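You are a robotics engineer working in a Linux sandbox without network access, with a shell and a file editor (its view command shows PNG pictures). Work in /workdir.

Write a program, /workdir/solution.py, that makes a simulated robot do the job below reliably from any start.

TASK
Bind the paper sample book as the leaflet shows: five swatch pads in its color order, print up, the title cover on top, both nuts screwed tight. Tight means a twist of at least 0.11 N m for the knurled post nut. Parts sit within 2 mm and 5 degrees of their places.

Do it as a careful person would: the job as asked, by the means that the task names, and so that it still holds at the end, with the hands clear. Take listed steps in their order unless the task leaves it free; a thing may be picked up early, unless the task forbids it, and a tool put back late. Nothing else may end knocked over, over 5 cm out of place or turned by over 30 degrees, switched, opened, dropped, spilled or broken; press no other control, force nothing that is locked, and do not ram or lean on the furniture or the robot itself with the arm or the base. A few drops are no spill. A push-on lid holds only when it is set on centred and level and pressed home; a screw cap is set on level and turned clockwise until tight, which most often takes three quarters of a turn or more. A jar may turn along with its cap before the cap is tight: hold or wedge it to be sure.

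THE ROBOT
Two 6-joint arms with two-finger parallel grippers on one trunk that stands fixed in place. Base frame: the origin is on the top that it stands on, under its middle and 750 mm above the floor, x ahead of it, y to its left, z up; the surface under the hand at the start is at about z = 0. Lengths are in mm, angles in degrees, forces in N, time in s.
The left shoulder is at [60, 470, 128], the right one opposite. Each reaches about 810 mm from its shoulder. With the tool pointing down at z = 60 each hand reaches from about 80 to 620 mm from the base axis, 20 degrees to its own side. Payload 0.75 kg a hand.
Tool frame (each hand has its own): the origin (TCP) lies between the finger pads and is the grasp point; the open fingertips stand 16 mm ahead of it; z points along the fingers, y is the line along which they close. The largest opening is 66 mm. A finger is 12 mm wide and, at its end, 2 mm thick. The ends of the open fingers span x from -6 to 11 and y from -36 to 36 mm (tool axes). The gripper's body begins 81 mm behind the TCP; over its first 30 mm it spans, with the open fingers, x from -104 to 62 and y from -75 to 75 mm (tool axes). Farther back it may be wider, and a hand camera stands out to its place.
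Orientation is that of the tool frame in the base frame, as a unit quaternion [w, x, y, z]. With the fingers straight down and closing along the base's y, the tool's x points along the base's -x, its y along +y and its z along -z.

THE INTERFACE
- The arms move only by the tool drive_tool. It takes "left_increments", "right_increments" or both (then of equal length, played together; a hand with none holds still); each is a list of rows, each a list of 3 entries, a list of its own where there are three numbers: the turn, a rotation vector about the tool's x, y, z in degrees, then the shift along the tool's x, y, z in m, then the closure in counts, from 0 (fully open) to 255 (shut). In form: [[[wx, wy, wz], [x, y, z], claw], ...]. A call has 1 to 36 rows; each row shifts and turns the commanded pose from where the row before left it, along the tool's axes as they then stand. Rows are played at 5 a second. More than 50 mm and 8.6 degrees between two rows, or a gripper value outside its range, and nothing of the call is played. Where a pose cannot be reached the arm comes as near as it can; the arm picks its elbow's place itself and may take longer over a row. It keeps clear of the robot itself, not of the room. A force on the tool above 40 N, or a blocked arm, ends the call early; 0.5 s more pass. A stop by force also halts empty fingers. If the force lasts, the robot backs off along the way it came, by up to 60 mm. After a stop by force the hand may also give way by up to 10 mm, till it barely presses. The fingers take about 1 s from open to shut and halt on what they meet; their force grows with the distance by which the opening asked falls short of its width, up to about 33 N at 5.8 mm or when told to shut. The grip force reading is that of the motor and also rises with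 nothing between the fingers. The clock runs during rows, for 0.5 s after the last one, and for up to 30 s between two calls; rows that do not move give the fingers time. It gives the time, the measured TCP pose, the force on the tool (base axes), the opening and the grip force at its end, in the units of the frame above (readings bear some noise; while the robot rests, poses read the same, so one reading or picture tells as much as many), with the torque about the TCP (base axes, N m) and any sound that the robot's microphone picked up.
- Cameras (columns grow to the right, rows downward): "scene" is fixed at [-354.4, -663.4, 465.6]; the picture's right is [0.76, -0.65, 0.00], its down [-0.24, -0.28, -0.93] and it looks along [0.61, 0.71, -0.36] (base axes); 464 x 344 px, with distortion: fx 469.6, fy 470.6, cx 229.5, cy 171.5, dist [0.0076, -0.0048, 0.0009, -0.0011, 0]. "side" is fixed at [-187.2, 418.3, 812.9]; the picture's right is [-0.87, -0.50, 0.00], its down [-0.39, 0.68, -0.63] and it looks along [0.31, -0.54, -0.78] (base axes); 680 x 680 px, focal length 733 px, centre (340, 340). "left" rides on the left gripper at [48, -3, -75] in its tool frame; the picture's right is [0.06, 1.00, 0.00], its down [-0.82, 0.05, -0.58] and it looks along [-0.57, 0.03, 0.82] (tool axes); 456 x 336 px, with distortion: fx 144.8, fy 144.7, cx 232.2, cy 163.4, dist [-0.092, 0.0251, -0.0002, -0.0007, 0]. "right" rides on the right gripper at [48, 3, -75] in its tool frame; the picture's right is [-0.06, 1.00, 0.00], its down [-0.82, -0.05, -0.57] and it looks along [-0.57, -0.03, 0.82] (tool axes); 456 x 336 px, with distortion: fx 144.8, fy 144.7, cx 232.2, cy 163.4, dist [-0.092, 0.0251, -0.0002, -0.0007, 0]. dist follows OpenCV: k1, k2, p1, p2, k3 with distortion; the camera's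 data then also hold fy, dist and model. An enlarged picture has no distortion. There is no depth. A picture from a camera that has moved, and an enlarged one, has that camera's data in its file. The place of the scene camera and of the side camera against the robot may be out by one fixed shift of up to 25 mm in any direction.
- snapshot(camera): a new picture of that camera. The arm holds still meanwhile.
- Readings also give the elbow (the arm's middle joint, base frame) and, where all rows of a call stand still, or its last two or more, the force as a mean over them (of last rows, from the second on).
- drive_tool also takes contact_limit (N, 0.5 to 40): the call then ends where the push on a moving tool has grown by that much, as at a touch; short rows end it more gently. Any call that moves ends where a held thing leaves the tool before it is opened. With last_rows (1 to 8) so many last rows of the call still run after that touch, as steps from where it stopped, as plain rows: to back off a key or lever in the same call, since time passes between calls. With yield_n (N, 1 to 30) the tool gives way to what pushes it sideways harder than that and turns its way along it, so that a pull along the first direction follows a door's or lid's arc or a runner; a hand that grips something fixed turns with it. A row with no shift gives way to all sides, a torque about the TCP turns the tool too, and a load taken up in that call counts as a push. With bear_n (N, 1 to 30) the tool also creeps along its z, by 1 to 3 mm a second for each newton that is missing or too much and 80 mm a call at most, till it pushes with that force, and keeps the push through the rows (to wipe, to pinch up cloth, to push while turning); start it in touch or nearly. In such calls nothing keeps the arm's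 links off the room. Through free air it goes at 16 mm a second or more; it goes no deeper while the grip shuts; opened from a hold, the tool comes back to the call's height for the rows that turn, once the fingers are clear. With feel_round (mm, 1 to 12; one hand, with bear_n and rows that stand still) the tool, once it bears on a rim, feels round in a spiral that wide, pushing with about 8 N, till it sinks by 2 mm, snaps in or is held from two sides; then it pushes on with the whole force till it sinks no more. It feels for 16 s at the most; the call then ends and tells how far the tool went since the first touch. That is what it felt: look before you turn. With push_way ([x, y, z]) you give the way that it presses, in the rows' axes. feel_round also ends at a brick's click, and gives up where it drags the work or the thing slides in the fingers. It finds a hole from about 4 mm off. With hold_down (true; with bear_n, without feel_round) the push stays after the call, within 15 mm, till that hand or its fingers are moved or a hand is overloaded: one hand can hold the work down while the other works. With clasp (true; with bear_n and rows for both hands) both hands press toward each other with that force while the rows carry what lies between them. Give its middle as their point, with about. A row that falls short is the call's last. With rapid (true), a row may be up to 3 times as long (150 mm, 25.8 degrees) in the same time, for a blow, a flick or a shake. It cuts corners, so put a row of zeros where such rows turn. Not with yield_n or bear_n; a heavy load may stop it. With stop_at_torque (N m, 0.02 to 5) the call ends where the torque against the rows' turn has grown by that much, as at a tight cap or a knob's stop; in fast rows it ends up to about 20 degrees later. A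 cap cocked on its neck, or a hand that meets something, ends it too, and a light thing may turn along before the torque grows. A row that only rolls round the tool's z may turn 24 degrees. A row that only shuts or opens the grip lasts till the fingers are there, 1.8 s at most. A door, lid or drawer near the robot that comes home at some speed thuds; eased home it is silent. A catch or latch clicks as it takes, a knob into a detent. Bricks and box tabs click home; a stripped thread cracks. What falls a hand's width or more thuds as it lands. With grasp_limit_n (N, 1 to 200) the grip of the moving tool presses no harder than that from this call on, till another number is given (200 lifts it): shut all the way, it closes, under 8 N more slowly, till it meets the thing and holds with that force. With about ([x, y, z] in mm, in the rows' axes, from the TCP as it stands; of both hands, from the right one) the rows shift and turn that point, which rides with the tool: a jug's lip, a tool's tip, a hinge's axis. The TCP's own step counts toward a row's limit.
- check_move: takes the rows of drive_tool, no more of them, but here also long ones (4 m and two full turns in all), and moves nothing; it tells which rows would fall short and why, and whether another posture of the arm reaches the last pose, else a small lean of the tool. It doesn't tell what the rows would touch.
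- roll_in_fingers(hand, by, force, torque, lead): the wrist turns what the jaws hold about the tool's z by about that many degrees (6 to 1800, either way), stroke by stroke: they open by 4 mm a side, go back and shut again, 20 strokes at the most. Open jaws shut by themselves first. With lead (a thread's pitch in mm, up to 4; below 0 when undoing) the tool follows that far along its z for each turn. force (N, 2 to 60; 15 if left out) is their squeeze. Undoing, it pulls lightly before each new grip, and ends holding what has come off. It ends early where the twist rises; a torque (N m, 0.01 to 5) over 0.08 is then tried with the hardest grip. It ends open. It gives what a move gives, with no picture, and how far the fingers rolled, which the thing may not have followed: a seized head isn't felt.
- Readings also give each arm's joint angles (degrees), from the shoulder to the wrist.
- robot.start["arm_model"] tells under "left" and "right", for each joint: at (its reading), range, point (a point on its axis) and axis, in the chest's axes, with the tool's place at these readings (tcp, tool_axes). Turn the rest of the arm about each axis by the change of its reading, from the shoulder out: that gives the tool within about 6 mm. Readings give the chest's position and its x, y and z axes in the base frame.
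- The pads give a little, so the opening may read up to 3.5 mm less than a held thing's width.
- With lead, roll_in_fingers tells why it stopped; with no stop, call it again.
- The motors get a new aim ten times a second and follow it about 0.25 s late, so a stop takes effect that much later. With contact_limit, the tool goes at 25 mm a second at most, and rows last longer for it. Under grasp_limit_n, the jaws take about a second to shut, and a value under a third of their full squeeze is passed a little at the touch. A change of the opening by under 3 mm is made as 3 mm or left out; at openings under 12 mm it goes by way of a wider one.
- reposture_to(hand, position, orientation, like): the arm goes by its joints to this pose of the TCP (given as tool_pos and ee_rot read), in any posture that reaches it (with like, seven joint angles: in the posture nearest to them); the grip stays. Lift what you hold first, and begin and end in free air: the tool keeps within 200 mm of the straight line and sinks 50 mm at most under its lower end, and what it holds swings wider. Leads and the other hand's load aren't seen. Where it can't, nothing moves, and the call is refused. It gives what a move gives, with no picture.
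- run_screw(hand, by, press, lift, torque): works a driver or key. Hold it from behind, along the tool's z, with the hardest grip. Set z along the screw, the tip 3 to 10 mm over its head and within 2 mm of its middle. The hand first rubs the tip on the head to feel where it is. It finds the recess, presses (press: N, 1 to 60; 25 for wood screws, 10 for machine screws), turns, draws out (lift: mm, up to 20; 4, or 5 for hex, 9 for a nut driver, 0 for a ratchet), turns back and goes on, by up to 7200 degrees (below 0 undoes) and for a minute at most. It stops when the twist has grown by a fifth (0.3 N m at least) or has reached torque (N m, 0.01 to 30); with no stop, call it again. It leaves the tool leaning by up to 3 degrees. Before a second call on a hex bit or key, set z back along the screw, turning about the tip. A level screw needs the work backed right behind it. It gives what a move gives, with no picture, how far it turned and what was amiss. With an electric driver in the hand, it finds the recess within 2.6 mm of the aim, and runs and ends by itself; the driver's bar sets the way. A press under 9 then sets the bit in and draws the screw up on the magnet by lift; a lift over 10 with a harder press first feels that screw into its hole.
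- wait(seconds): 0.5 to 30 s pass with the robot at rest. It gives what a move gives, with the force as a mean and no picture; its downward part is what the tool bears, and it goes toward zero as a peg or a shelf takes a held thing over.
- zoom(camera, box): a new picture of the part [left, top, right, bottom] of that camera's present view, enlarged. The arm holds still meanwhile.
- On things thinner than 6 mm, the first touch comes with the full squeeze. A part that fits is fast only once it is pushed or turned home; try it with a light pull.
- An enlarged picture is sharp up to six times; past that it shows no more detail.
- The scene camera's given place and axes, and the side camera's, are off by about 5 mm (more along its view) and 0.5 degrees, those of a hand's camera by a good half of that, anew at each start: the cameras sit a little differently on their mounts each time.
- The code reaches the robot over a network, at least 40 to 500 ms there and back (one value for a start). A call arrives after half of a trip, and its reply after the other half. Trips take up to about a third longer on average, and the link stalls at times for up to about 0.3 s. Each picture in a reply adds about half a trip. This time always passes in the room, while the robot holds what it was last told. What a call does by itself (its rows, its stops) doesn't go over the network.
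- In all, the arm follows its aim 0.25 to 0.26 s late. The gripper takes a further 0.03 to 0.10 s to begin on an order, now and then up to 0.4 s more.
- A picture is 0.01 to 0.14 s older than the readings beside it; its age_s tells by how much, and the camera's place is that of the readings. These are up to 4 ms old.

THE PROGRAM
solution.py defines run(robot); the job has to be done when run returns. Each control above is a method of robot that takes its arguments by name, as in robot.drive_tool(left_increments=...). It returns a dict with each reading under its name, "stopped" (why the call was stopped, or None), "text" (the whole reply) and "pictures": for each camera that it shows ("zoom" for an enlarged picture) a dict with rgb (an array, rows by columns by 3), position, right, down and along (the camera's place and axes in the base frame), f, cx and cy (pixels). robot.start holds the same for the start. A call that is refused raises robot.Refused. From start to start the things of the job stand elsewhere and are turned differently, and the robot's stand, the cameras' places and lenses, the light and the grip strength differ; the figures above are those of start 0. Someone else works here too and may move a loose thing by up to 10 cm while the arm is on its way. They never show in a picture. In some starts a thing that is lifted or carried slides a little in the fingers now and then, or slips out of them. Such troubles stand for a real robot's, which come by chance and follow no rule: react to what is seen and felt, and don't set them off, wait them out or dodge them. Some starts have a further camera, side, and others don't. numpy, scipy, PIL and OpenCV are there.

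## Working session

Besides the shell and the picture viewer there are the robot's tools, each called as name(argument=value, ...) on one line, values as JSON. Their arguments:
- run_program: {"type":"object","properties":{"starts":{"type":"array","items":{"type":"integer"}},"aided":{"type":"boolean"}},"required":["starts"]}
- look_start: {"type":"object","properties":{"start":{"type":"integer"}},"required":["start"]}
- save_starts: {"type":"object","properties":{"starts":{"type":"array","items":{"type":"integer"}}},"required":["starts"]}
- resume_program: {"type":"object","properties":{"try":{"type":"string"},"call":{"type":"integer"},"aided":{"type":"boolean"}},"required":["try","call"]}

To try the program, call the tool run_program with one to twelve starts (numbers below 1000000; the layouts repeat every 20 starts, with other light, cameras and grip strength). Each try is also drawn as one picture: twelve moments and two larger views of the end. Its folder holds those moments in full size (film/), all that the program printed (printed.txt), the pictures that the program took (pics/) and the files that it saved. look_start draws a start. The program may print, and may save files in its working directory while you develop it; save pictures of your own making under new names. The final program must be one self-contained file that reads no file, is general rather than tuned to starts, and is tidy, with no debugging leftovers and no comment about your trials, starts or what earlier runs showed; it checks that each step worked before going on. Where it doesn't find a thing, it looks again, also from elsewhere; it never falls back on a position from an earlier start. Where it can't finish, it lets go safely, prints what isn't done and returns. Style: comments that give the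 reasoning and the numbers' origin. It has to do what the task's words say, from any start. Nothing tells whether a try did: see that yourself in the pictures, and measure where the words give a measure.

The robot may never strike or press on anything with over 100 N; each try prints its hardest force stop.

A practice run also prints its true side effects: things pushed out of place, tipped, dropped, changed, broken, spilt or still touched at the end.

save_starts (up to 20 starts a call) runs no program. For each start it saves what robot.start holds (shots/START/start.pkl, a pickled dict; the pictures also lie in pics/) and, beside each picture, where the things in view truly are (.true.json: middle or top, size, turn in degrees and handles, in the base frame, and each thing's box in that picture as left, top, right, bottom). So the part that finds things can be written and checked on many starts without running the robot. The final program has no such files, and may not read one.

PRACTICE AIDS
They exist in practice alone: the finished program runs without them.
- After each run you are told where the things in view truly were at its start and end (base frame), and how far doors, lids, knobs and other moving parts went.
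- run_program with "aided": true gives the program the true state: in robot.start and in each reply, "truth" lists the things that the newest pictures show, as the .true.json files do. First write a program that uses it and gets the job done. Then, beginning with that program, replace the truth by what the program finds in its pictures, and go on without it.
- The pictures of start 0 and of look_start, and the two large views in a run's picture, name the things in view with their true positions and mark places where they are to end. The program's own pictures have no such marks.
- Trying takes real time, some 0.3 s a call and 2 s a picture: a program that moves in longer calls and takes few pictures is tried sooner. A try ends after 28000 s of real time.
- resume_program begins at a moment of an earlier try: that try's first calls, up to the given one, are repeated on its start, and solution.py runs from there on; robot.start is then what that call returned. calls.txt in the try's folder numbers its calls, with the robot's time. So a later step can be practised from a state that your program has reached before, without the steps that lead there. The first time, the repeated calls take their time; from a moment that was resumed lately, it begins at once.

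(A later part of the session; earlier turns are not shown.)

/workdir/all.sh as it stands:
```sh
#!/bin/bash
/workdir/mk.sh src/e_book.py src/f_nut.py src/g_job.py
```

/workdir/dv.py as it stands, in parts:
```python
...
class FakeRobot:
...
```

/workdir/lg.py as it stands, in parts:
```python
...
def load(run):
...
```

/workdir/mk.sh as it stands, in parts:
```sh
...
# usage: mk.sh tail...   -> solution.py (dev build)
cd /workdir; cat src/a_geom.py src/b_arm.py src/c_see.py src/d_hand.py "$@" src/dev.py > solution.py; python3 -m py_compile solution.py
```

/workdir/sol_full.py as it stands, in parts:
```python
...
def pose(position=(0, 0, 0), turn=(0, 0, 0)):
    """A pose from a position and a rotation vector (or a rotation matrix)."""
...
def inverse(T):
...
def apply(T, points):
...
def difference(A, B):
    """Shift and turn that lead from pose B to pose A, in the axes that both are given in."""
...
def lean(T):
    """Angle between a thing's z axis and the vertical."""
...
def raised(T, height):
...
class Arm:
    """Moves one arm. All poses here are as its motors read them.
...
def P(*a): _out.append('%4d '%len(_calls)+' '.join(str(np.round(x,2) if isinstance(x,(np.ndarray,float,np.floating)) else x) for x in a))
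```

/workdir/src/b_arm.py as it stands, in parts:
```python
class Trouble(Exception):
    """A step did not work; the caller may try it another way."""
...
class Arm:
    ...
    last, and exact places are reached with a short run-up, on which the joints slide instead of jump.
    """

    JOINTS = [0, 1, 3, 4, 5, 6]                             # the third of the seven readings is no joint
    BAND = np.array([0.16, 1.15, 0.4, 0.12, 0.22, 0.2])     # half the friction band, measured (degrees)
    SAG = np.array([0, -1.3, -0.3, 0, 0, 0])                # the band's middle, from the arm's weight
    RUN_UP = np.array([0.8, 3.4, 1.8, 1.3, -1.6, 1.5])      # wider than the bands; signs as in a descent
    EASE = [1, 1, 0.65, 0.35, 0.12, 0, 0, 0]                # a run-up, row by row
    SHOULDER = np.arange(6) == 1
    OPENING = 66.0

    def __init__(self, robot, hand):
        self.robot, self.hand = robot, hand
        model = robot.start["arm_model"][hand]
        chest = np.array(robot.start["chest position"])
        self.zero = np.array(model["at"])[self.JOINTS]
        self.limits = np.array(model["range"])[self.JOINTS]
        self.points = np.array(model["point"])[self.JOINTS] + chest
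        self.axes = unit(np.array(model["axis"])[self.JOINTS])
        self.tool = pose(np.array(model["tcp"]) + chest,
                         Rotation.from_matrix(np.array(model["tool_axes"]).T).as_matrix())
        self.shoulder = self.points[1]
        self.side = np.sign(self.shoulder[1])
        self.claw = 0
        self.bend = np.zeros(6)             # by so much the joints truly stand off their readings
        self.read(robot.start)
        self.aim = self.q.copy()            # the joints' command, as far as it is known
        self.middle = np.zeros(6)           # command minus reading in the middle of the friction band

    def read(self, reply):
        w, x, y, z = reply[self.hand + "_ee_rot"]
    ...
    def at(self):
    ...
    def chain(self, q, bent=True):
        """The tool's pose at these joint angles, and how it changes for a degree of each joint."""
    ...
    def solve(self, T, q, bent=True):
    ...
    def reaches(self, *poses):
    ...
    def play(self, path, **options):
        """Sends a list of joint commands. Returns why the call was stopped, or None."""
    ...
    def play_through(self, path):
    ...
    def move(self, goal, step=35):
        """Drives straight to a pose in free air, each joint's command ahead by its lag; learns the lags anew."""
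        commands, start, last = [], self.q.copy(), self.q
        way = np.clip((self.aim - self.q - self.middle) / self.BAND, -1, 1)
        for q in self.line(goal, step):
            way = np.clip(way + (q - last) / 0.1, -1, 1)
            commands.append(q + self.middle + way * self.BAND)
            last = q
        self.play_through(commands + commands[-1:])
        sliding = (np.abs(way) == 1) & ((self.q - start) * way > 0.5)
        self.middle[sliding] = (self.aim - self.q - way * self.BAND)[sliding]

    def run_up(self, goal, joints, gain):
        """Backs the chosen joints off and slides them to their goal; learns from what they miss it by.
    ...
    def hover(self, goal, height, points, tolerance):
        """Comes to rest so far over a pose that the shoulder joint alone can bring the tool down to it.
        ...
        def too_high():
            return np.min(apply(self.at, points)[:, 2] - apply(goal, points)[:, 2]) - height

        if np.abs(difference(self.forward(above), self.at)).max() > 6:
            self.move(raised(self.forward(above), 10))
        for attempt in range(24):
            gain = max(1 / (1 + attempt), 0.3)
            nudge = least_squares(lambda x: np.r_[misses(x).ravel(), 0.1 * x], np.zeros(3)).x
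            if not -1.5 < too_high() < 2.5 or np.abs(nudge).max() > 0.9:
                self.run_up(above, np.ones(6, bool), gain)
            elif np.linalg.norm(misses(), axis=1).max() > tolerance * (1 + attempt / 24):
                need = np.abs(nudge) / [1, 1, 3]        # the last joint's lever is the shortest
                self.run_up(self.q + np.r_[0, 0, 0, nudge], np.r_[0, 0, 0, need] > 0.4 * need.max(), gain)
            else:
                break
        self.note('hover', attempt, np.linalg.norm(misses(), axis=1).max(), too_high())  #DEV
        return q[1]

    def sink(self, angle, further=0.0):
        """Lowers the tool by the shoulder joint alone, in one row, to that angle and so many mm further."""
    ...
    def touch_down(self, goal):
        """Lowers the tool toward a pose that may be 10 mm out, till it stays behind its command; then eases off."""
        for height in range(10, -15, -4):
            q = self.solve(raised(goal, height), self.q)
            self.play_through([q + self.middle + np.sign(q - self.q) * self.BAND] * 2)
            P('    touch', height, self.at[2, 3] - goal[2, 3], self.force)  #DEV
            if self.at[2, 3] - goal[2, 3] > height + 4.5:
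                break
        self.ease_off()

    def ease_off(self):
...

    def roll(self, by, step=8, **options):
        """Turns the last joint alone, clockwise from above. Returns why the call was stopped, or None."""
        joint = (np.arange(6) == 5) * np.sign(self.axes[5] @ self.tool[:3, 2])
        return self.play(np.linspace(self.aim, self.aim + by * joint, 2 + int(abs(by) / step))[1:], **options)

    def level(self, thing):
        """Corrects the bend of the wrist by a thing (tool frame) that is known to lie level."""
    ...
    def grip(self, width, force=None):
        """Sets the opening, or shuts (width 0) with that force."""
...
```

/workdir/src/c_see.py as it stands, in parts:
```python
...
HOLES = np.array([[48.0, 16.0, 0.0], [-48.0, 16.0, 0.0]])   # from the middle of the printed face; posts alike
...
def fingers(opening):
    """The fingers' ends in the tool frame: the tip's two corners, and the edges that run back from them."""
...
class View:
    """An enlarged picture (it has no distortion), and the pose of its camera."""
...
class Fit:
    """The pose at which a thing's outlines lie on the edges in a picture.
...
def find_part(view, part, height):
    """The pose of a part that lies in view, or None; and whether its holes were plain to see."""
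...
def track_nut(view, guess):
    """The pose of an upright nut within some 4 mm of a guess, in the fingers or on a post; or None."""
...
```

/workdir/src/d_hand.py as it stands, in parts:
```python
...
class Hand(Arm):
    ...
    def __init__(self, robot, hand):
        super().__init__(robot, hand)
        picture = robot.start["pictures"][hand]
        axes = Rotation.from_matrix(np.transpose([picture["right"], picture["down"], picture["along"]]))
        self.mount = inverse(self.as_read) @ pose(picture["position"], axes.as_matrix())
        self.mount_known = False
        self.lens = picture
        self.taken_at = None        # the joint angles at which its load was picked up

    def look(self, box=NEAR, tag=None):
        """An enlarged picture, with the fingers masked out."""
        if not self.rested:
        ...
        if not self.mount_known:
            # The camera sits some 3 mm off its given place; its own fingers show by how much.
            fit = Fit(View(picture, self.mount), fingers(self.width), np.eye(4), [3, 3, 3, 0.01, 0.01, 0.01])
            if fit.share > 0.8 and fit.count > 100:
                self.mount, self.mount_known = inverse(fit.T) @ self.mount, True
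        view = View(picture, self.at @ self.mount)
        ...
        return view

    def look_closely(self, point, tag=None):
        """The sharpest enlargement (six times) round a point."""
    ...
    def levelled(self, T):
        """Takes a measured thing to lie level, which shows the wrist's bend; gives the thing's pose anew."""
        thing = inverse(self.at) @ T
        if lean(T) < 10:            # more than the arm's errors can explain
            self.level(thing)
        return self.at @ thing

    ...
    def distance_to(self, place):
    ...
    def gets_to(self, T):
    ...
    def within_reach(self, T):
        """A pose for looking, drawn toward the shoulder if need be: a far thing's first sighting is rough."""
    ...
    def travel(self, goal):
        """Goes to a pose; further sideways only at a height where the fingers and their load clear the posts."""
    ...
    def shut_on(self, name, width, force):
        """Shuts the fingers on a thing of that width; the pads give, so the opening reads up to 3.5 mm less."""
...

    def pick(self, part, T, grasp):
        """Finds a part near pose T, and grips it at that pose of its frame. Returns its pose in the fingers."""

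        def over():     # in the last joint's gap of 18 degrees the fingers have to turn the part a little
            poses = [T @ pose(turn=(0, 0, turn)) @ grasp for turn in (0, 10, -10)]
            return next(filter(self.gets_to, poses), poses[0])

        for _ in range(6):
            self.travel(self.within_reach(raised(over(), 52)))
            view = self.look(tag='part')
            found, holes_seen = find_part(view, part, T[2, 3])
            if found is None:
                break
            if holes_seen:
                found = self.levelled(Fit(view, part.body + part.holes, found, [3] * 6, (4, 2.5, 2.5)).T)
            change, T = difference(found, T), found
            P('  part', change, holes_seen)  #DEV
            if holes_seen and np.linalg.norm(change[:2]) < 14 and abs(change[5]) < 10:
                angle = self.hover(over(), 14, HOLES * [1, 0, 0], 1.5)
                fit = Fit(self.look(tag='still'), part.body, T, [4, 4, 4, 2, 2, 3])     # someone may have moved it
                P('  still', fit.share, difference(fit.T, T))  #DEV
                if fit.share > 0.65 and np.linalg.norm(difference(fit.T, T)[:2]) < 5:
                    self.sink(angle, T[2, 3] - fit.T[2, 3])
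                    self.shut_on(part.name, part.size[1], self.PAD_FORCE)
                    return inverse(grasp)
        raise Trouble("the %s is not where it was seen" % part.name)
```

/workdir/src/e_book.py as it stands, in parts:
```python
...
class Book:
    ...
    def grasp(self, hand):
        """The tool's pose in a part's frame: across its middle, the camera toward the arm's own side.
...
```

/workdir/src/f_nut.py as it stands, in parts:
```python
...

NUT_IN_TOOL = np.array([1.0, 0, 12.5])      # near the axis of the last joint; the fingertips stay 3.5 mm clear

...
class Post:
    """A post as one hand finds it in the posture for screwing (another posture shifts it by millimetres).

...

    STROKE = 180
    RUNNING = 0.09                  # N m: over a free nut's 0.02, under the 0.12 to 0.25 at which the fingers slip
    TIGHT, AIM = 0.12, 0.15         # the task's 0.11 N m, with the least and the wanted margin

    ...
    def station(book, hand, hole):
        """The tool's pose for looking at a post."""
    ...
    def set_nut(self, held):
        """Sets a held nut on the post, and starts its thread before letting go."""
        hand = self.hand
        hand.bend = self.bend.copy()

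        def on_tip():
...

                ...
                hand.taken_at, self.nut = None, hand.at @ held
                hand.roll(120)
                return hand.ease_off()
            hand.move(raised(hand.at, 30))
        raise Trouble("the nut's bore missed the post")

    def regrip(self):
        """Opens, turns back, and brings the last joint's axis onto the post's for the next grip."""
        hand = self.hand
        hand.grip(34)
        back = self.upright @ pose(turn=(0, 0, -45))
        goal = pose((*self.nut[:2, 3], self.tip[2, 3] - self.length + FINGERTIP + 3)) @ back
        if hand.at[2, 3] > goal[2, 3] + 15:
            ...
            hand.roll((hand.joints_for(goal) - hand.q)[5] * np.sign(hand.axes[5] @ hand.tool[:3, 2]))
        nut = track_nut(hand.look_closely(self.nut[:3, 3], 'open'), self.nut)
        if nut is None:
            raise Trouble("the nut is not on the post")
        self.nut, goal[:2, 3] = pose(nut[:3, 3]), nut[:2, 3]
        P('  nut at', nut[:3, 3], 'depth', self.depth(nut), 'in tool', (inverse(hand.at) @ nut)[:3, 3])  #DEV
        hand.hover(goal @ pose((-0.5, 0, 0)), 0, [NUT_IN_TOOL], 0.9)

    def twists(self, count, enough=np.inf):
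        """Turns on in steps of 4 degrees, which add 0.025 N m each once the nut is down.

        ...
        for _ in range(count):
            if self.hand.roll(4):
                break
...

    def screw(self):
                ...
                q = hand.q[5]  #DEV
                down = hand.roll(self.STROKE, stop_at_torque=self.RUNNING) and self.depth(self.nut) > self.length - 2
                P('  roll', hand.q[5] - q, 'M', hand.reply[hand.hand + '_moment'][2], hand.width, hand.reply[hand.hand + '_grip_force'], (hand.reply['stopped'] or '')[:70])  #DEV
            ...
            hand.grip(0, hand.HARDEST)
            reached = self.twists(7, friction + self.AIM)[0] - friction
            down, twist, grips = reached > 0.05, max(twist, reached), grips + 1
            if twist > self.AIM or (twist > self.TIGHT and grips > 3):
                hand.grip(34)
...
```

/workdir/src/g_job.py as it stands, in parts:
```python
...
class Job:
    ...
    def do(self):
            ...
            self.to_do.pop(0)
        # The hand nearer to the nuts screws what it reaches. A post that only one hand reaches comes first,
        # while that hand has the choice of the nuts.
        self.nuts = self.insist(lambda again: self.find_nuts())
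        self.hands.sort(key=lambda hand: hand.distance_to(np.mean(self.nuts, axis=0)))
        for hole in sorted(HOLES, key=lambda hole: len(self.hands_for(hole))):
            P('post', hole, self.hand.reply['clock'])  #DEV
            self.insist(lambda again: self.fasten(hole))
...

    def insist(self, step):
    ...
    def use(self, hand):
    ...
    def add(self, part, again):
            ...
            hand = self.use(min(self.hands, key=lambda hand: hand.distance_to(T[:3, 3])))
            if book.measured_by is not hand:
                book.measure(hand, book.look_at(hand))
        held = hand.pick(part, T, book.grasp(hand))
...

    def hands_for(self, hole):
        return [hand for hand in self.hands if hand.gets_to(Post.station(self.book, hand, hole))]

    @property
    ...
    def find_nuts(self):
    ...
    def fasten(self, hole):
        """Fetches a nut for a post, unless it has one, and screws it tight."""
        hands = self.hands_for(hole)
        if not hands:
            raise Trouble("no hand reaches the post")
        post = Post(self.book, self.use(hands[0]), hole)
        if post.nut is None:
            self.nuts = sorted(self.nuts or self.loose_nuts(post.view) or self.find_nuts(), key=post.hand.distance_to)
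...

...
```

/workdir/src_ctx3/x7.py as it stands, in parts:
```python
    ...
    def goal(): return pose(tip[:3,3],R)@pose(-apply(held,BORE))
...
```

View /workdir/v/t1.jpg

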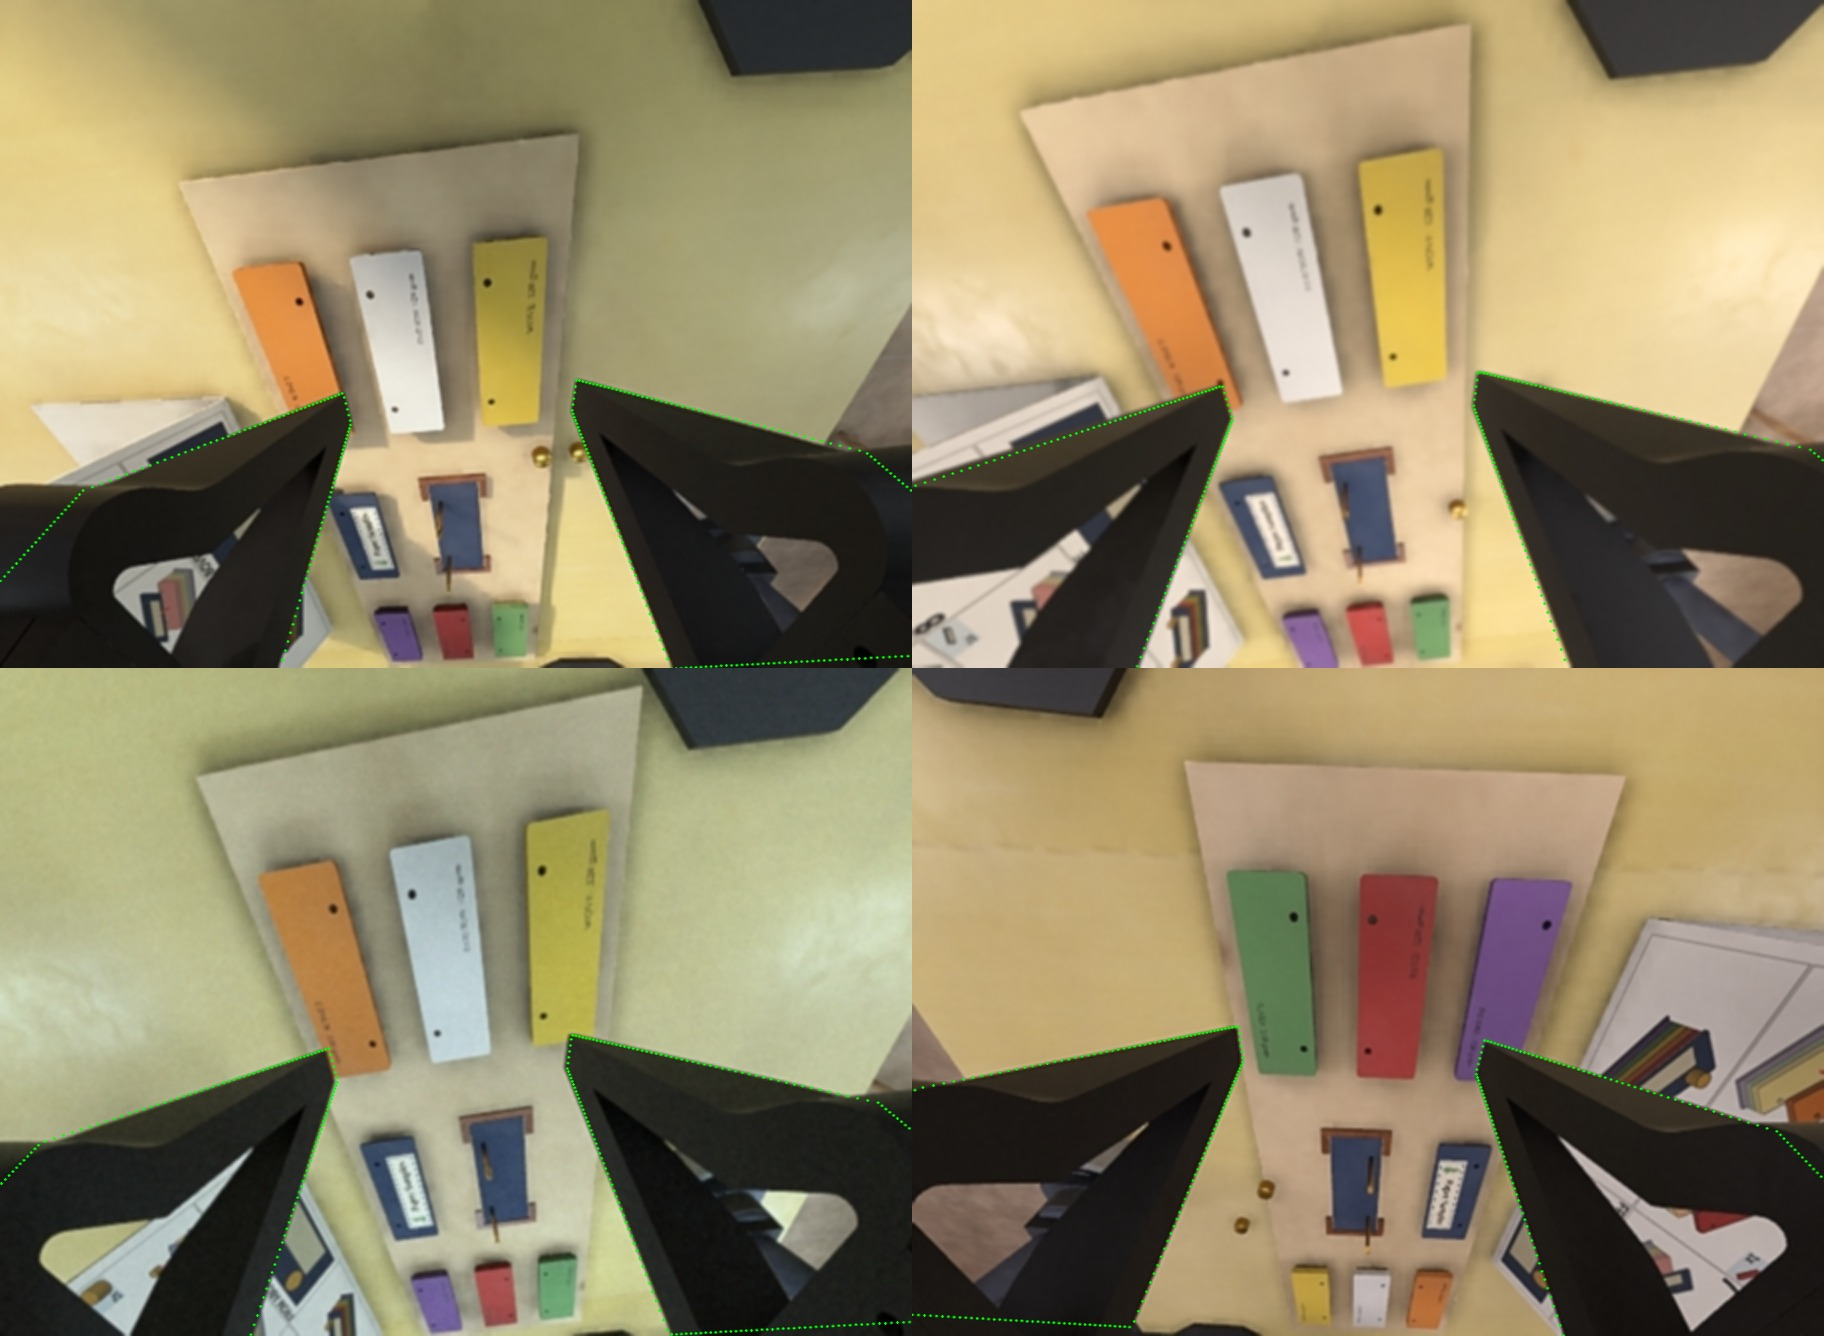

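```bash
cd /workdir && cat src/x9.py src/x8.py; cat > u3.py <<'E'
from dv import *
import json,glob
for s in range(20):
    st=pickle.load(open(f'shots/{s}/start.pkl','rb'));A={h:Arm(FakeRobot(st),h) for h in('right','left')}
    T={}
    for f in glob.glob(f'shots/{s}/pics/*.true.json'):
        J=json.load(open(f))
        for t in (J['things'] if isinstance(J,dict) else J): T[t['name']+str(np.round(t.get('centre',t.get('top'))[:2]))]=t
    out=[]
    for k,t in T.items():
        if 'nut' in k or 'back' in k:
            c=np.array(t.get('centre',t.get('top')));out.append('%s %s R%d L%d'%(t['name'][:4],c.round(),*[np.linalg.norm((c-a.shoulder)[:2]) for a in A.values()]))
    print(s,' | '.join(sorted(out)))
E
python3 u3.py; python3 t25.py 023 | cut -c1-220 | head -30
```

```text
def run(robot):
    a=Hand(robot,'right')
    for name,n,ang,tr in (('pure8',20,8,0),('pure23',7,23,0),('tiny8',20,8,1e-5),('pure2',20,2,0),('still',20,0,0)):
        a.move(pointing_down((250,-60,150),-90-80));a.move(pointing_down((260,-50,120),-90-80));a.play([a.q+a.middle])
        out=[];F=[]
        for k in range(12):
            for s in(1,-1):
                r=robot.drive_tool(right_increments=[[[0,0,-s*ang],[tr,tr,tr],0]]*n)
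            out.append(r['right_tool_pos']+[r['right_joint angles'][6]]);F.append(r['right_wrist_force'])
        a.read(r);a.lose_aim()
        out=np.array(out);P(name,'std of steps',np.diff(out,axis=0).std(axis=0),'total',out[-1]-out[0],'F',np.diff(F,axis=0).std(axis=0))
def run(robot):
    H={h:Hand(robot,h) for h in('left','right')}
    for a in H.values(): a.park()
    a=H['right'];a.travel(pointing_down((180,-130,150),183));shown=0
    for p in((89,-40),(85,-65),(70,-20),(100,0),(58,-100),(155,-41)):
        out=[]
        for yaw,tilt in((183,0),(183,15),(213,0),(153,0),(123,0),(93,0),(-87,0),(-57,0),(3,0)):
            res=''
            for z in(75,19):
                step=inverse(a.forward(a.aim,False))@pointing_down((*p,z),yaw,tilt)
                r=robot.check_move(right_increments=[[turn_of(step).tolist(),(step[:3,3]/1000).tolist(),108]])
                import re
                m=re.search(r'short by ([\d.]+) mm and ([\d.]+)',r['text']);res+=' '+(m.group(1) if m else 'ok')
                if shown<1 or m and shown<3: P({k:v for k,v in r.items()});shown+=1
            out.append('%d/%d:%s'%(yaw,tilt,res))
        P(p,' | '.join(out))
    a.travel(pointing_down((150,-200,40),183))
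    for c in('scene','left'): robot.zoom(camera=c,box=[130,60,330,210] if c=='scene' else [0,0,456,336])
    robot.note('leaf')
    a.park()
0 back [225. -40.  38.] R460 L535 | knur [  69. -178.    7.] R292 L647 | knur [ 112. -164.    7.] R310 L635
1 back [275.  10.  38.] R526 L507 | knur [138.  66.   7.] R541 L411 | knur [187.   7.  19.] R493 L480
2 back [275.  10.  38.] R525 L507 | knur [134. -68.   7.] R408 L543 | knur [146. -15.   7.] R462 L492
3 back [225.  10.  38.] R507 L488 | knur [ 99. -87.   7.] R385 L558 | knur [137.  15.  19.] R491 L461
4 back [275.  10.  38.] R525 L507 | knur [ 159. -105.    7.] R378 L583 | knur [186. -57.  19.] R431 L541
5 back [225. -40.  38.] R460 L535 | knur [  58. -139.    7.] R331 L608 | knur [ 133. -164.   19.] R314 L637
6 back [225. -40.  38.] R460 L536 | knur [ 109. -140.    9.] R333 L611 | knur [103. -80.   7.] R392 L551
7 back [275. -40.  38.] R480 L553 | knur [140. -57.   7.] R420 L532 | knur [185. -80.  19.] R409 L563
8 back [275.  10.  38.] R525 L507 | knur [110. -98.   7.] R375 L570 | knur [135. -31.   7.] R445 L506
9 back [275.  10.  38.] R526 L507 | knur [134. -82.   7.] R395 L556 | knur [174.   1.  19.] R484 L482
10 back [225. -40.  38.] R460 L536 | knur [ 140. -153.   19.] R326 L628 | knur [156. -83.  19.] R398 L561
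11 back [225. -40.  38.] R460 L536 | knur [  85. -100.    7.] R370 L570 | knur [139. -20.  19.] R456 L496
12 back [275.  10.  38.] R525 L507 | knur [155. -41.   9.] R439 L519 | knur [171.  22.  19.] R504 L461
13 back [275. -40.  38.] R480 L553 | knur [ 110. -163.    7.] R311 L634 | knur [178. -42.  19.] R443 L525
14 back [275.  10.  38.] R525 L507 | knur [ 189. -100.   19.] R391 L584 | knur [148. -96.   7.] R384 L572
15 back [225. -40.  38.] R460 L535 | knur [ 108. -162.    7.] R311 L633 | knur [ 89. -40.   7.] R431 L510
16 back [225. -40.  38.] R460 L535 | knur [ 112. -157.    9.] R317 L629 | knur [ 86. -61.   7.] R409 L531
17 back [225. -40.  38.] R460 L536 | knur [  57. -136.    7.] R333 L606 | knur [  97. -175.    7.] R297 L646
18 back [225. -40.  38.] R460 L535 | knur [ 148. -156.   19.] R326 L632 | knur [ 85. -65.   7.] R405 L535
19 back [275. -40.  38.] R480 L553 | knur [ 120. -132.    7.] R343 L605 | knur [170.   6.  19.] R488 L476
200 l P(1.9,-1.3) P(2.0,-1.3) B(1.5,-1.5)t1 P(1.3,-1.3) B(1.5,-1.4)t1 P(0.8,-0.6) B(1.3,-1.4)t1
200 r P(-0.8,-1.1) B(-1.4,-1.5)t1 P(-2.4,-0.7) B(-1.2,-1.4)t1 P(-1.0,-1.4) B(-1.1,-1.0)t1
201 l P(-0.0,0.1) B(-0.5,-0.5)t1 P(-0.2,-0.8) B(-0.4,-0.6)t1 P(-1.4,0.4) B(-0.1,-0.3)t1 P(0.1,-0.1) B(-0.1,-0.4)t1
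201 r P(-3.7,0.7) B(-3.2,0.9)t1 P(-4.1,1.3) B(-3.3,0.9)t1
203 l P(0.2,0.0) B(-0.1,-0.2)t1 P(0.2,-0.2) B(0.0,-0.2)t1 P(-0.8,0.4) B(-0.2,-0.3)t2 P(-0.1,-0.1) B(0.1,-0.3)t0
203 r P(4.6,-0.7) B(3.7,-0.8)t2 P(4.1,0.1) B(4.2,-0.8)t2 P(4.0,0.1) B(4.4,-0.7)t1
204 l P(2.3,-1.1) B(2.6,-0.7)t1 P(2.3,-0.9) B(2.4,-0.7)t1 P(1.5,-0.3) B(2.5,-0.7)t1 P(2.5,-0.8) B(2.6,-0.8)t0
204 r P(-0.7,1.4) B(-0.7,1.7)t0 P(-1.0,1.3) B(-0.7,1.6)t1
206 l P(1.4,0.0) B(0.9,-0.3)t1 P(1.2,-0.2) B(1.1,-0.1)t1 P(0.5,0.9) B(1.4,-0.1)t1
206 r P(-0.9,1.8) B(0.4,2.6)t2 P(-1.0,1.7) B(0.4,2.6)t1 P(-1.4,2.1) B(-0.2,2.0)t2 P(-1.0,1.6) B(-0.6,1.6)t1
208 l P(0.3,0.8) B(0.4,1.2)t1 P(0.3,1.1) B(0.4,1.4)t1 P(0.4,1.2) B(0.5,1.4)t1 P(0.1,1.0) B(0.6,1.3)t1
208 r P(1.2,0.1) B(1.1,0.4)t1 P(0.9,0.4) B(1.3,0.3)t1
209 l P(1.7,-0.3) B(1.8,0.1)t2 P(1.8,0.0) B(1.9,0.3)t0 P(1.9,0.8) B(1.9,0.1)t1 P(1.8,-0.0) B(2.0,0.2)t1
209 r P(3.6,-0.3) B(3.0,-0.4)t2 P(3.5,0.0) B(3.4,-0.3)t1
213 l P(-0.0,3.4) B(-0.2,3.3)t1 P(-0.1,3.1) B(-0.0,3.6)t1
213 r 
214 l P(2.1,-0.1) B(2.3,-0.5)t1 P(2.2,-0.1) B(2.0,-0.3)t1 P(0.7,-0.2) B(2.1,-0.3)t2 P(2.2,0.1) B(2.2,-0.1)t0
214 r P(0.8,-1.0) B(0.8,-1.0)t0 P(0.5,-0.2) B(0.8,-1.0)t1
215 l P(4.4,-0.2) B(3.7,-0.4)t1 P(4.0,-0.3) B(4.0,-0.1)t1
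215 r P(-6.6,-0.2) B(-0.6,2.6)t6 P(-6.8,-0.2) B(-3.0,1.6)t4 P(2.6,3.1) P(2.6,3.0) P(2.7,3.0) P(2.8,3.0)
216 l P(-0.3,-2.4) B(-0.3,-2.4)t1 P(-0.1,-2.4) B(-0.5,-2.3)t1 P(0.0,-1.6) B(-0.3,-2.4)t1
216 r P(1.9,1.7) B(1.8,1.5)t0 P(0.6,2.5) B(2.0,1.7)t0 P(1.9,1.8) B(2.0,1.6)t1
218 l P(-1.4,0.7) B(-1.3,0.6)t1 P(-1.1,0.8) B(-1.3,0.8)t1 P(-2.0,1.6) B(-1.3,0.7)t1
218 r P(-2.0,-0.2) B(-2.5,-0.0)t1 P(-3.3,0.4) B(-2.3,-0.3)t1 P(-2.2,-0.5) B(-2.3,-0.4)t1
```

```bash
cd /workdir && grep -h touch runs/023_start216/trace.txt runs/021_start6/trace.txt runs/021_start12/trace.txt | cut -c1-100 | head -70; grep -c . runs/023_start216/trace.txt; cat src/x7.py | head -40
```

```text
 544     touch 10 14.0 [ 2.9  6.3 -1.3]
 545     touch 6 6.3 [0.3 0.6 3.5]
 546     touch 2 2.3 [1.5 0.9 4.4]
 547     touch -2 -1.9 [1.7 0.6 5. ]
 548     touch -6 -5.6 [-1.1 -0.1  8.7]
 549     touch -10 -5.7 [-4.6 -6.2 24.9]
 554     touch 10 9.8 [0.8 0.9 2.8]
 555     touch 6 6.0 [-1.4  1.3  3.5]
 556     touch 2 2.1 [1.5 2.5 2.7]
 557     touch -2 -0.2 [-2.2 -0.1  9.8]
 558     touch -6 -0.2 [-2.9 -4.7 27.1]
1029     touch 10 9.4 [-0.1  0.6  3.5]
1030     touch 6 6.1 [0.8 0.4 3.8]
1031     touch 2 2.0 [0.1 1.1 3.6]
1032     touch -2 -2.1 [0.6 0.  3.8]
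1033     touch -6 -5.5 [-0.9  1.3  6.5]
1034     touch -10 -5.7 [-5.3 -8.  33.6]
1039     touch 10 10.8 [0.6 0.5 4.1]
1040     touch 6 6.4 [0.6 1.6 3.3]
1041     touch 2 2.6 [0.  1.1 3.2]
1042     touch -2 0.0 [-2.5  0.2 13.2]
1043     touch -6 0.0 [-1.6 -5.4 28.6]
1097     touch 10 10.4 [0.  1.2 3.4]
1098     touch 6 6.2 [-0.2  1.5  3.9]
1099     touch 2 2.6 [0.1 1.3 4.3]
1100     touch -2 -1.5 [1.2 0.8 3.7]
1101     touch -6 -5.7 [-0.8  1.3  6.6]
1102     touch -10 -5.9 [-4.7 -5.2 24.6]
1107     touch 10 10.1 [1.6 1.1 2.3]
1108     touch 6 6.5 [-0.6  1.1  3.3]
1109     touch 2 2.4 [0.9 0.8 2.8]
1110     touch -2 -0.0 [-0.3 -2.  15.4]
1111     touch -6 0.1 [-0.7 -4.6 29.9]
1165     touch 10 12.5 [3.6 6.6 0. ]
1166     touch 6 6.1 [1.  0.  3.1]
1167     touch 2 1.6 [1.1 1.3 4. ]
1168     touch -2 -2.3 [-0.5  1.3  4. ]
1169     touch -6 -5.8 [-0.7 -0.5  7.9]
1170     touch -10 -6.0 [-6.5 -5.7 36. ]
1175     touch 10 9.7 [0.7 1.1 2.9]
1176     touch 6 5.7 [-0.7  1.9  3.2]
1177     touch 2 1.6 [0.7 0.  3.2]
1178     touch -2 0.1 [-0.1 -0.3  9. ]
1179     touch -6 -0.0 [-0.2 -6.4 23.4]
1233     touch 10 13.1 [ 2.3  5.9 -0.8]
1234     touch 6 5.4 [0.7 0.3 3.7]
1235     touch 2 1.1 [1.1 0.6 3.2]
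1236     touch -2 -2.0 [-0.3  1.3  3.3]
1237     touch -6 -5.7 [-0.4 -0.5 10.6]
1238     touch -10 -6.1 [-3.4 -4.2 24.4]
1243     touch 10 9.6 [-0.3  1.7  2.2]
1244     touch 6 4.9 [0.3 1.6 3.2]
1245     touch 2 2.9 [-1.4 -4.2  2.2]
1246     touch -2 -0.7 [0.3 0.3 9.4]
1247     touch -6 -0.7 [-1.3 -0.7 23.1]
1301     touch 10 12.6 [ 3.   6.8 -1.5]
1302     touch 6 6.3 [0.  1.5 2.9]
1303     touch 2 2.9 [-0.4  1.8  4. ]
1304     touch -2 -1.0 [1.4 1.1 3.9]
1305     touch -6 -4.2 [ 0.9  0.6 12.5]
1306     touch -10 -5.2 [-1.8 -2.8 21.9]
1344     touch 10 9.06 [0.9 2.5 3. ]
1345     touch 6 5.26 [ 0.4 -0.4  1.8]
1346     touch 2 1.66 [-4.4 -2.3  2.5]
1347     touch -2 0.46 [-0.4 -1.9 11.2]
1348     touch -6 0.26 [ -2.6 -10.8  23.7]
 469     touch 10 9.3 [ 0.6 -0.4  2.2]
 470     touch 6 6.0 [0.3 0.7 3.5]
 471     touch 2 2.4 [0.8 0.2 2.2]
 472     touch -2 -1.4 [-0.1  0.6  5.3]
575
FORCE=25
def pick(hand,part,T,G):
    for k in range(5):
        hand.travel(raised(T@G,52))
        view=hand.look(tag='part')
        new,sure=find_part(view,part,T[2,3])
        if new is None: raise Trouble('lost')
        if sure: new=hand.levelled(Fit(view,part.body+part.holes,new,[3]*6,(4,2.5,2.5)).T)
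        d=difference(new,T);T=new;P('  part',d,sure)
        if sure and np.linalg.norm(d[:2])<14 and abs(d[5])<10: break
    hand.sink(hand.hover(T@G,14,np.array([[48.,0,0],[-48,0,0]]),1.5))
    hand.grip(0,FORCE);held=inverse(hand.at)@T;P('  grip',difference(hand.at,T@G),hand.reply[hand.hand+'_grip_force'],hand.width)
    hand.move(raised(hand.at,hand.CLEAR-hand.at[2,3]),step=15)
    return held
def nut(a,book,p,hole,force):
    T=book.pose_for(a);yaw=heading(T)-90
    # the post, in the posture for screwing
    R=(T@book.grasp(a))[:3,:3]
    a.travel(pose(apply(T,hole+[0,0,POST_HEIGHT+19+24]),R))
    top=book.parts[-1];fit=Fit(a.look(tag='top'),top.body,T@pose((0,0,book.height)),[5,5,4,2,2,3])
    ends=a.levelled(fit.T)@pose((0,0,POST_HEIGHT-book.height));tip=ends@pose(book.find_tip(a,ends,hole));bend=a.bend.copy()
    R=(ends@book.grasp(a))[:3,:3]
    P('  post',fit.share,tip[:3,3]-apply(T,hole+[0,0,POST_HEIGHT]),bend[3:5])
    for attempt in range(3):
        for k in range(5):
            a.travel(pointing_down(p+[0,0,55],yaw))
            S=spot_nuts(a.look(tag='nutwide'),p[2])
            if not S: a.travel(pointing_down((150,p[1],190),yaw));S=spot_nuts(a.look(tag='nutwide'),p[2])
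            new=min(S,key=lambda s:np.linalg.norm(s-p));d=np.linalg.norm((new-p)[:2]);p=new
            if d<10: break
        N=fit_nut(a.look_closely(p,'nut'),p);P('  nut',N[:3,3],N[:3,2])
        if lean(N)>30: return
        a.grip(38)
        G=pointing_down(N[:3,3]+[0,0,12],yaw)@pose((-1,0,0))
        a.sink(a.hover(G,18,np.array([[0,0,12.]]),1.0))
        a.grip(0,25);held=inverse(a.at)@N;P('  grip',a.width,held[:3,3])
        a.move(raised(a.at,a.CLEAR-a.at[2,3]),step=15)
        if a.width>10: break
        a.grip(66)
    a.bend=bend
```

```bash
cd /workdir && rm -rf src_ctx5 && cp -r src src_ctx5 && python3 - <<'E'
import re
def sub(f,a,b,n=1):
    s=open(f).read();assert s.count(a)>=1,(f,a);open(f,'w').write(s.replace(a,b) if n==0 else s.replace(a,b,n))
A='src/b_arm.py'
sub(A,'''    SHOULDER = np.arange(6) == 1
''','''    SHOULDER = np.arange(6) == 1
    STIFFNESS = 3300.0                                      # the shoulder's, in N mm for a degree
''')
sub(A,'''        self.middle = np.zeros(6)           # command minus reading in the middle of the friction band
''','''        self.middle = np.zeros(6)           # command minus reading in the middle of the friction band
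        self.run_in = False                 # whether a run-up has shown the band's lower edge at this place
''')
sub(A,'''        self.aim = self.q.copy()
        self.middle = self.SAG.copy()
''','''        self.aim, self.middle, self.run_in = self.q.copy(), self.SAG.copy(), False
''')
sub(A,'''        self.middle[sliding] = (self.aim - self.q - way * self.BAND)[sliding]
''','''        self.middle[sliding] = (self.aim - self.q - way * self.BAND)[sliding]
        self.run_in = False
''')
sub(A,'''            if not -1.5 < too_high() < 2.5 or np.abs(nudge).max() > 0.9:
                self.run_up(above, np.ones(6, bool), gain)
''','''            if not (self.run_in and -1.5 < too_high() < 2.5 and np.abs(nudge).max() < 0.9):
                self.run_up(above, np.ones(6, bool), gain)
                self.run_in = True
''')
sub(A,'''        """Lowers the tool toward a pose that may be 10 mm out, till it stays behind its command; then eases off."""
        for height in range(10, -15, -4):
            q = self.solve(raised(goal, height), self.q)
            self.play_through([q + self.middle + np.sign(q - self.q) * self.BAND] * 2)
            P('    touch', height, self.at[2, 3] - goal[2, 3], self.force)  #DEV
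            if self.at[2, 3] - goal[2, 3] > height + 4.5:
                break
''','''        """Lowers the tool toward a pose that may be 10 mm out, till it meets something; then eases off.

        A folded arm is stiff (4 N/mm), so the force tells; a stretched one is soft, and stays behind its command."""
        forces = []
        for height in range(12, -15, -3):
            q = self.solve(raised(goal, height), self.q)
            self.play_through([q + self.middle + np.sign(q - self.q) * self.BAND] * 2)
            forces.append(self.force[2])
            P('    touch', height, self.at[2, 3] - goal[2, 3], self.force)  #DEV
            if height < 9 and (self.at[2, 3] - goal[2, 3] > height + 4.5 or forces[-1] > np.median(forces) + 5):
                break
''')
sub(A,'''    def roll(self, by, step=8, **options):
        """Turns the last joint alone, clockwise from above. Returns why the call was stopped, or None."""
        joint = (np.arange(6) == 5) * np.sign(self.axes[5] @ self.tool[:3, 2])
        return self.play(np.linspace(self.aim, self.aim + by * joint, 2 + int(abs(by) / step))[1:], **options)
''','''    def roll(self, by, press=None, **options):
        """Turns the last joint, clockwise from above, and bears down with so many N meanwhile.

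        Returns why the call was stopped, or None."""
        start, joint = self.aim.copy(), (np.arange(6) == 5) * np.sign(self.axes[5] @ self.tool[:3, 2])
        if press is not None:
            lever = -np.degrees(self.chain(self.q)[1][2, 1])
            start[1] = self.q[1] + self.middle[1] + self.BAND[1] + press * lever / self.STIFFNESS
        return self.play(np.linspace(start, start + by * joint, 2 + int(abs(by) / 8))[1:], **options)
''')
H='src/d_hand.py'
sub(H,'''            # The camera sits some 3 mm off its given place; its own fingers show by how much.
            fit = Fit(View(picture, self.mount), fingers(self.width), np.eye(4), [3, 3, 3, 0.01, 0.01, 0.01])
            if fit.share > 0.8 and fit.count > 100:
''','''            # The camera sits some 3 mm off its given place; its own fingers show by how much.
            fit = Fit(View(picture, self.mount), fingers(self.width), np.eye(4), [4, 4, 4, 0.01, 0.01, 0.01])
            if fit.count > 130:     # of some 200 points on their edges
''')
sub(H,'''        self.mount_known = False
''','''        self.mount_known = self.bend_known = False
''')
sub(H,'''        if lean(T) < 10:            # more than the arm's errors can explain
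            self.level(thing)
''','''        if lean(T) < (3.5 if self.bend_known else 12):      # from one posture to another it changes by 2 degrees
            self.level(thing)
            self.bend_known = True
''')
sub(H,'''    def pick(self, part, T, grasp):
        """Finds a part near pose T, and grips it at that pose of its frame. Returns its pose in the fingers."""

        def over():     # in the last joint's gap of 18 degrees the fingers have to turn the part a little
            poses = [T @ pose(turn=(0, 0, turn)) @ grasp for turn in (0, 10, -10)]
            return next(filter(self.gets_to, poses), poses[0])

        for _ in range(6):
            self.travel(self.within_reach(raised(over(), 52)))
            view = self.look(tag='part')
            found, holes_seen = find_part(view, part, T[2, 3])
            if found is None:
                break
            if holes_seen:
                found = self.levelled(Fit(view, part.body + part.holes, found, [3] * 6, (4, 2.5, 2.5)).T)
            change, T = difference(found, T), found
            P('  part', change, holes_seen)  #DEV
            if holes_seen and np.linalg.norm(change[:2]) < 14 and abs(change[5]) < 10:
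                angle = self.hover(over(), 14, HOLES * [1, 0, 0], 1.5)
                fit = Fit(self.look(tag='still'), part.body, T, [4, 4, 4, 2, 2, 3])     # someone may have moved it
                P('  still', fit.share, difference(fit.T, T))  #DEV
                if fit.share > 0.65 and np.linalg.norm(difference(fit.T, T)[:2]) < 5:
                    self.sink(angle, T[2, 3] - fit.T[2, 3])
                    self.shut_on(part.name, part.size[1], self.PAD_FORCE)
                    return inverse(grasp)
        raise Trouble("the %s is not where it was seen" % part.name)
''','''    def over(self, T, grasp):
        """The tool's pose at a grasp; in the last joint's gap of 18 degrees the fingers have to turn the part a little."""
        poses = [T @ pose(turn=(0, 0, turn)) @ grasp for turn in (0, 10, -10)]
        return next(filter(self.gets_to, poses), poses[0])

    def locate(self, part, T, grasp):
        """Finds a part near pose T from right above the grasp (a pose in its frame). Returns its pose."""
        for _ in range(6):
            self.travel(self.within_reach(raised(self.over(T, grasp), 52)))
            view = self.look(tag='part')
            found, holes_seen = find_part(view, part, T[2, 3])
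            if found is None:
                break
            if holes_seen:
                found = self.levelled(Fit(view, part.body + part.holes, found, [3] * 6, (4, 2.5, 2.5)).T)
            change, T = difference(found, T), found
            P('  part', change, holes_seen)  #DEV
            if holes_seen and np.linalg.norm(change[:2]) < 14 and abs(change[5]) < 10:
                return T
        raise Trouble("the %s is not where it was seen" % part.name)

    def pick(self, part, T, grasp):
        """Finds a part near pose T and grips it. Returns its pose in the fingers."""
        for _ in range(3):
            T = self.locate(part, T, grasp)
            angle = self.hover(self.over(T, grasp), 14, HOLES * [1, 0, 0], 1.5)
            fit = Fit(self.look(tag='still'), part.body, T, [4, 4, 4, 2, 2, 3])     # someone may have moved it
            P('  still', fit.share, difference(fit.T, T))  #DEV
            if fit.share > 0.65 and np.linalg.norm(difference(fit.T, T)[:2]) < 5:
                self.sink(angle, T[2, 3] - fit.T[2, 3])
                self.shut_on(part.name, part.size[1], self.PAD_FORCE)
                return inverse(grasp)
        raise Trouble("the %s does not lie still" % part.name)
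''')
G='src/g_job.py'
sub(G,'''            if book.measured_by is not hand:
                book.measure''','''            if not hand.bend_known:     # a bare part shows the wrist's bend better than the book does
                T = hand.locate(part, T, book.grasp(hand))
            if book.measured_by is not hand:
                book.measure''')
sub(G,'''        # The hand nearer to the nuts screws what it reaches. A post that only one hand reaches comes first,
        # while that hand has the choice of the nuts.
        self.nuts = self.insist(lambda again: self.find_nuts())
        self.hands.sort(key=lambda hand: hand.distance_to(np.mean(self.nuts, axis=0)))
        for hole in sorted(HOLES, key=lambda hole: len(self.hands_for(hole))):
''','''        self.nuts = self.insist(lambda again: self.find_nuts())
        # The post that needs the longer reach comes first, while its hand has the choice of the nuts.
        for hole in sorted(HOLES, key=lambda hole: -min(self.stretch(hand, hole) for hand in self.hands)):
''')
sub(G,'''    def hands_for(self, hole):
        return [hand for hand in self.hands if hand.gets_to(Post.station(self.book, hand, hole))]
''','''    def stretch(self, hand, hole):
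        """How far a hand has to reach to fit a post with a nut.

        Beyond 550 mm it is too unsteady for screwing; a nut can be fetched from 60 mm further."""
        to_nut = min(map(hand.distance_to, self.nuts), default=0)
        return max(hand.distance_to(apply(self.book.sighting, hole)), min(to_nut - 60, 540))
''')
sub(G,'''        hands = self.hands_for(hole)
        if not hands:
            raise Trouble("no hand reaches the post")
        post = Post(self.book, self.use(hands[0]), hole)
''','''        post = Post(self.book, self.use(min(self.hands, key=lambda hand: self.stretch(hand, hole))), hole)
''')
F='src/f_nut.py'
sub(F,'''NUT_IN_TOOL = np.array([1.0, 0, 12.5])      # near the axis''','''NUT_IN_TOOL = np.array([2.2, 0, 12.5])      # on the axis''')
sub(F,'''    STROKE = 180
''','''    STROKE = 180
    PRESS = 4                       # N: the arm's scatter would else lift the book out of its nest, which is 3 mm deep
''')
sub(F,'''                hand.roll(120)
                return hand.ease_off()
            hand.move(raised(hand.at, 30))
''','''                hand.roll(120, self.PRESS)
                return
            hand.ease_off()
            hand.roll(-60)      # in case the thread has caught all the same
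            hand.move(raised(hand.at, 30))
''')
sub(F,'''        hand = self.hand
        hand.grip(34)
        back =''','''        hand = self.hand
        self.open()
        back =''')
sub(F,'''    def regrip(self):
''','''    def open(self):
        self.hand.ease_off()
        self.hand.grip(34)

    def regrip(self):
''')
sub(F,'''        hand.hover(goal @ pose((-0.5, 0, 0)), 0, [NUT_IN_TOOL], 0.9)
''','''        off = apply(hand.at, NUT_IN_TOOL) - apply(goal, NUT_IN_TOOL)
        if not (hand.run_in and np.linalg.norm(off[:2]) < 1.5 and abs(off[2]) < 2.5):
            hand.move(raised(hand.at, max(26 - off[2], 0)))     # run-ups swing wider than the fingers' room
            hand.sink(hand.hover(goal, 16, [NUT_IN_TOOL], 0.7))
            hand.ease_off()
            P('  centred', off, apply(hand.at, NUT_IN_TOOL) - apply(goal, NUT_IN_TOOL))  #DEV
''')
sub(F,'''        nut = track_nut(hand.look_closely(self.nut[:3, 3], 'open'), self.nut)
        if nut is None:
            raise Trouble("the nut is not on the post")
        self.nut, goal[:2, 3] = pose(nut[:3, 3]), nut[:2, 3]
''','''        nut = track_nut(hand.look_closely(self.nut[:3, 3], 'open'), self.nut)
        if nut is None:
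            raise Trouble("the nut is not on the post")
        self.nut = pose(nut[:3, 3])
        goal[:2, 3] += (nut[:3, 3] - apply(goal, NUT_IN_TOOL))[:2]
''')
sub(F,'''    def twists(self, count, enough=np.inf):''','''    def twists(self, count, enough=np.inf, press=None):''')
sub(F,'''            if self.hand.roll(4):''','''            if self.hand.roll(4, press):''')
sub(F,'''hand.roll(self.STROKE, stop_at_torque=self.RUNNING)''','''hand.roll(self.STROKE, self.PRESS, stop_at_torque=self.RUNNING)''')
sub(F,'''            reached = self.twists(7, friction + self.AIM)[0] - friction
            down, twist, grips = reached > 0.05, max(twist, reached), grips + 1
''','''            reached = self.twists(7, friction + self.AIM, self.PRESS / 2)[0] - friction
            down, twist, grips = reached > self.RUNNING, max(twist, reached), grips + 1
''')
sub(F,'''                hand.grip(34)
                hand.look_closely(self.nut[:3, 3], 'end')  #DEV
''','''                self.open()
                hand.look_closely(self.nut[:3, 3], 'end')  #DEV
''')
E
./all.sh; grep -n "hand.roll((hand.joints_for" -B8 -A3 src/f_nut.py; grep -h "nut at" runs/023_start200/trace.txt | head -8
```

```text
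128-        """Opens, turns back, and brings the last joint's axis onto the post's for the next grip."""
129-        hand = self.hand
130-        self.open()
131-        back = self.upright @ pose(turn=(0, 0, -45))
132-        goal = pose((*self.nut[:2, 3], self.tip[2, 3] - self.length + FINGERTIP + 3)) @ back
133-        if hand.at[2, 3] > goal[2, 3] + 15:
134-            hand.travel(raised(goal, 18))
135-        else:
136:            hand.roll((hand.joints_for(goal) - hand.q)[5] * np.sign(hand.axes[5] @ hand.tool[:3, 2]))
137-        nut = track_nut(hand.look_closely(self.nut[:3, 3], 'open'), self.nut)
138-        if nut is None:
139-            raise Trouble("the nut is not on the post")
 538   nut at [246.79 -91.91  69.09] depth 3.84 in tool [-0.55  0.22 12.3 ]
 547   nut at [246.66 -92.58  68.5 ] depth 4.43 in tool [ 0.58 -0.04  7.9 ]
 555   nut at [246.58 -92.51  68.11] depth 4.81 in tool [ 0.48 -0.19  8.99]
 563   nut at [246.79 -92.56  67.64] depth 5.29 in tool [ 1.31 -0.14  9.36]
 571   nut at [246.82 -92.34  67.26] depth 5.66 in tool [0.47 0.84 9.84]
 581   nut at [246.91 -92.02  67.04] depth 5.88 in tool [ 0.35  0.21 11.26]
 589   nut at [246.79 -91.72  66.36] depth 6.57 in tool [-0.25  0.77 11.74]
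 598   nut at [246.84 -91.2   66.46] depth 6.47 in tool [ 0.17  0.54 12.24]
```

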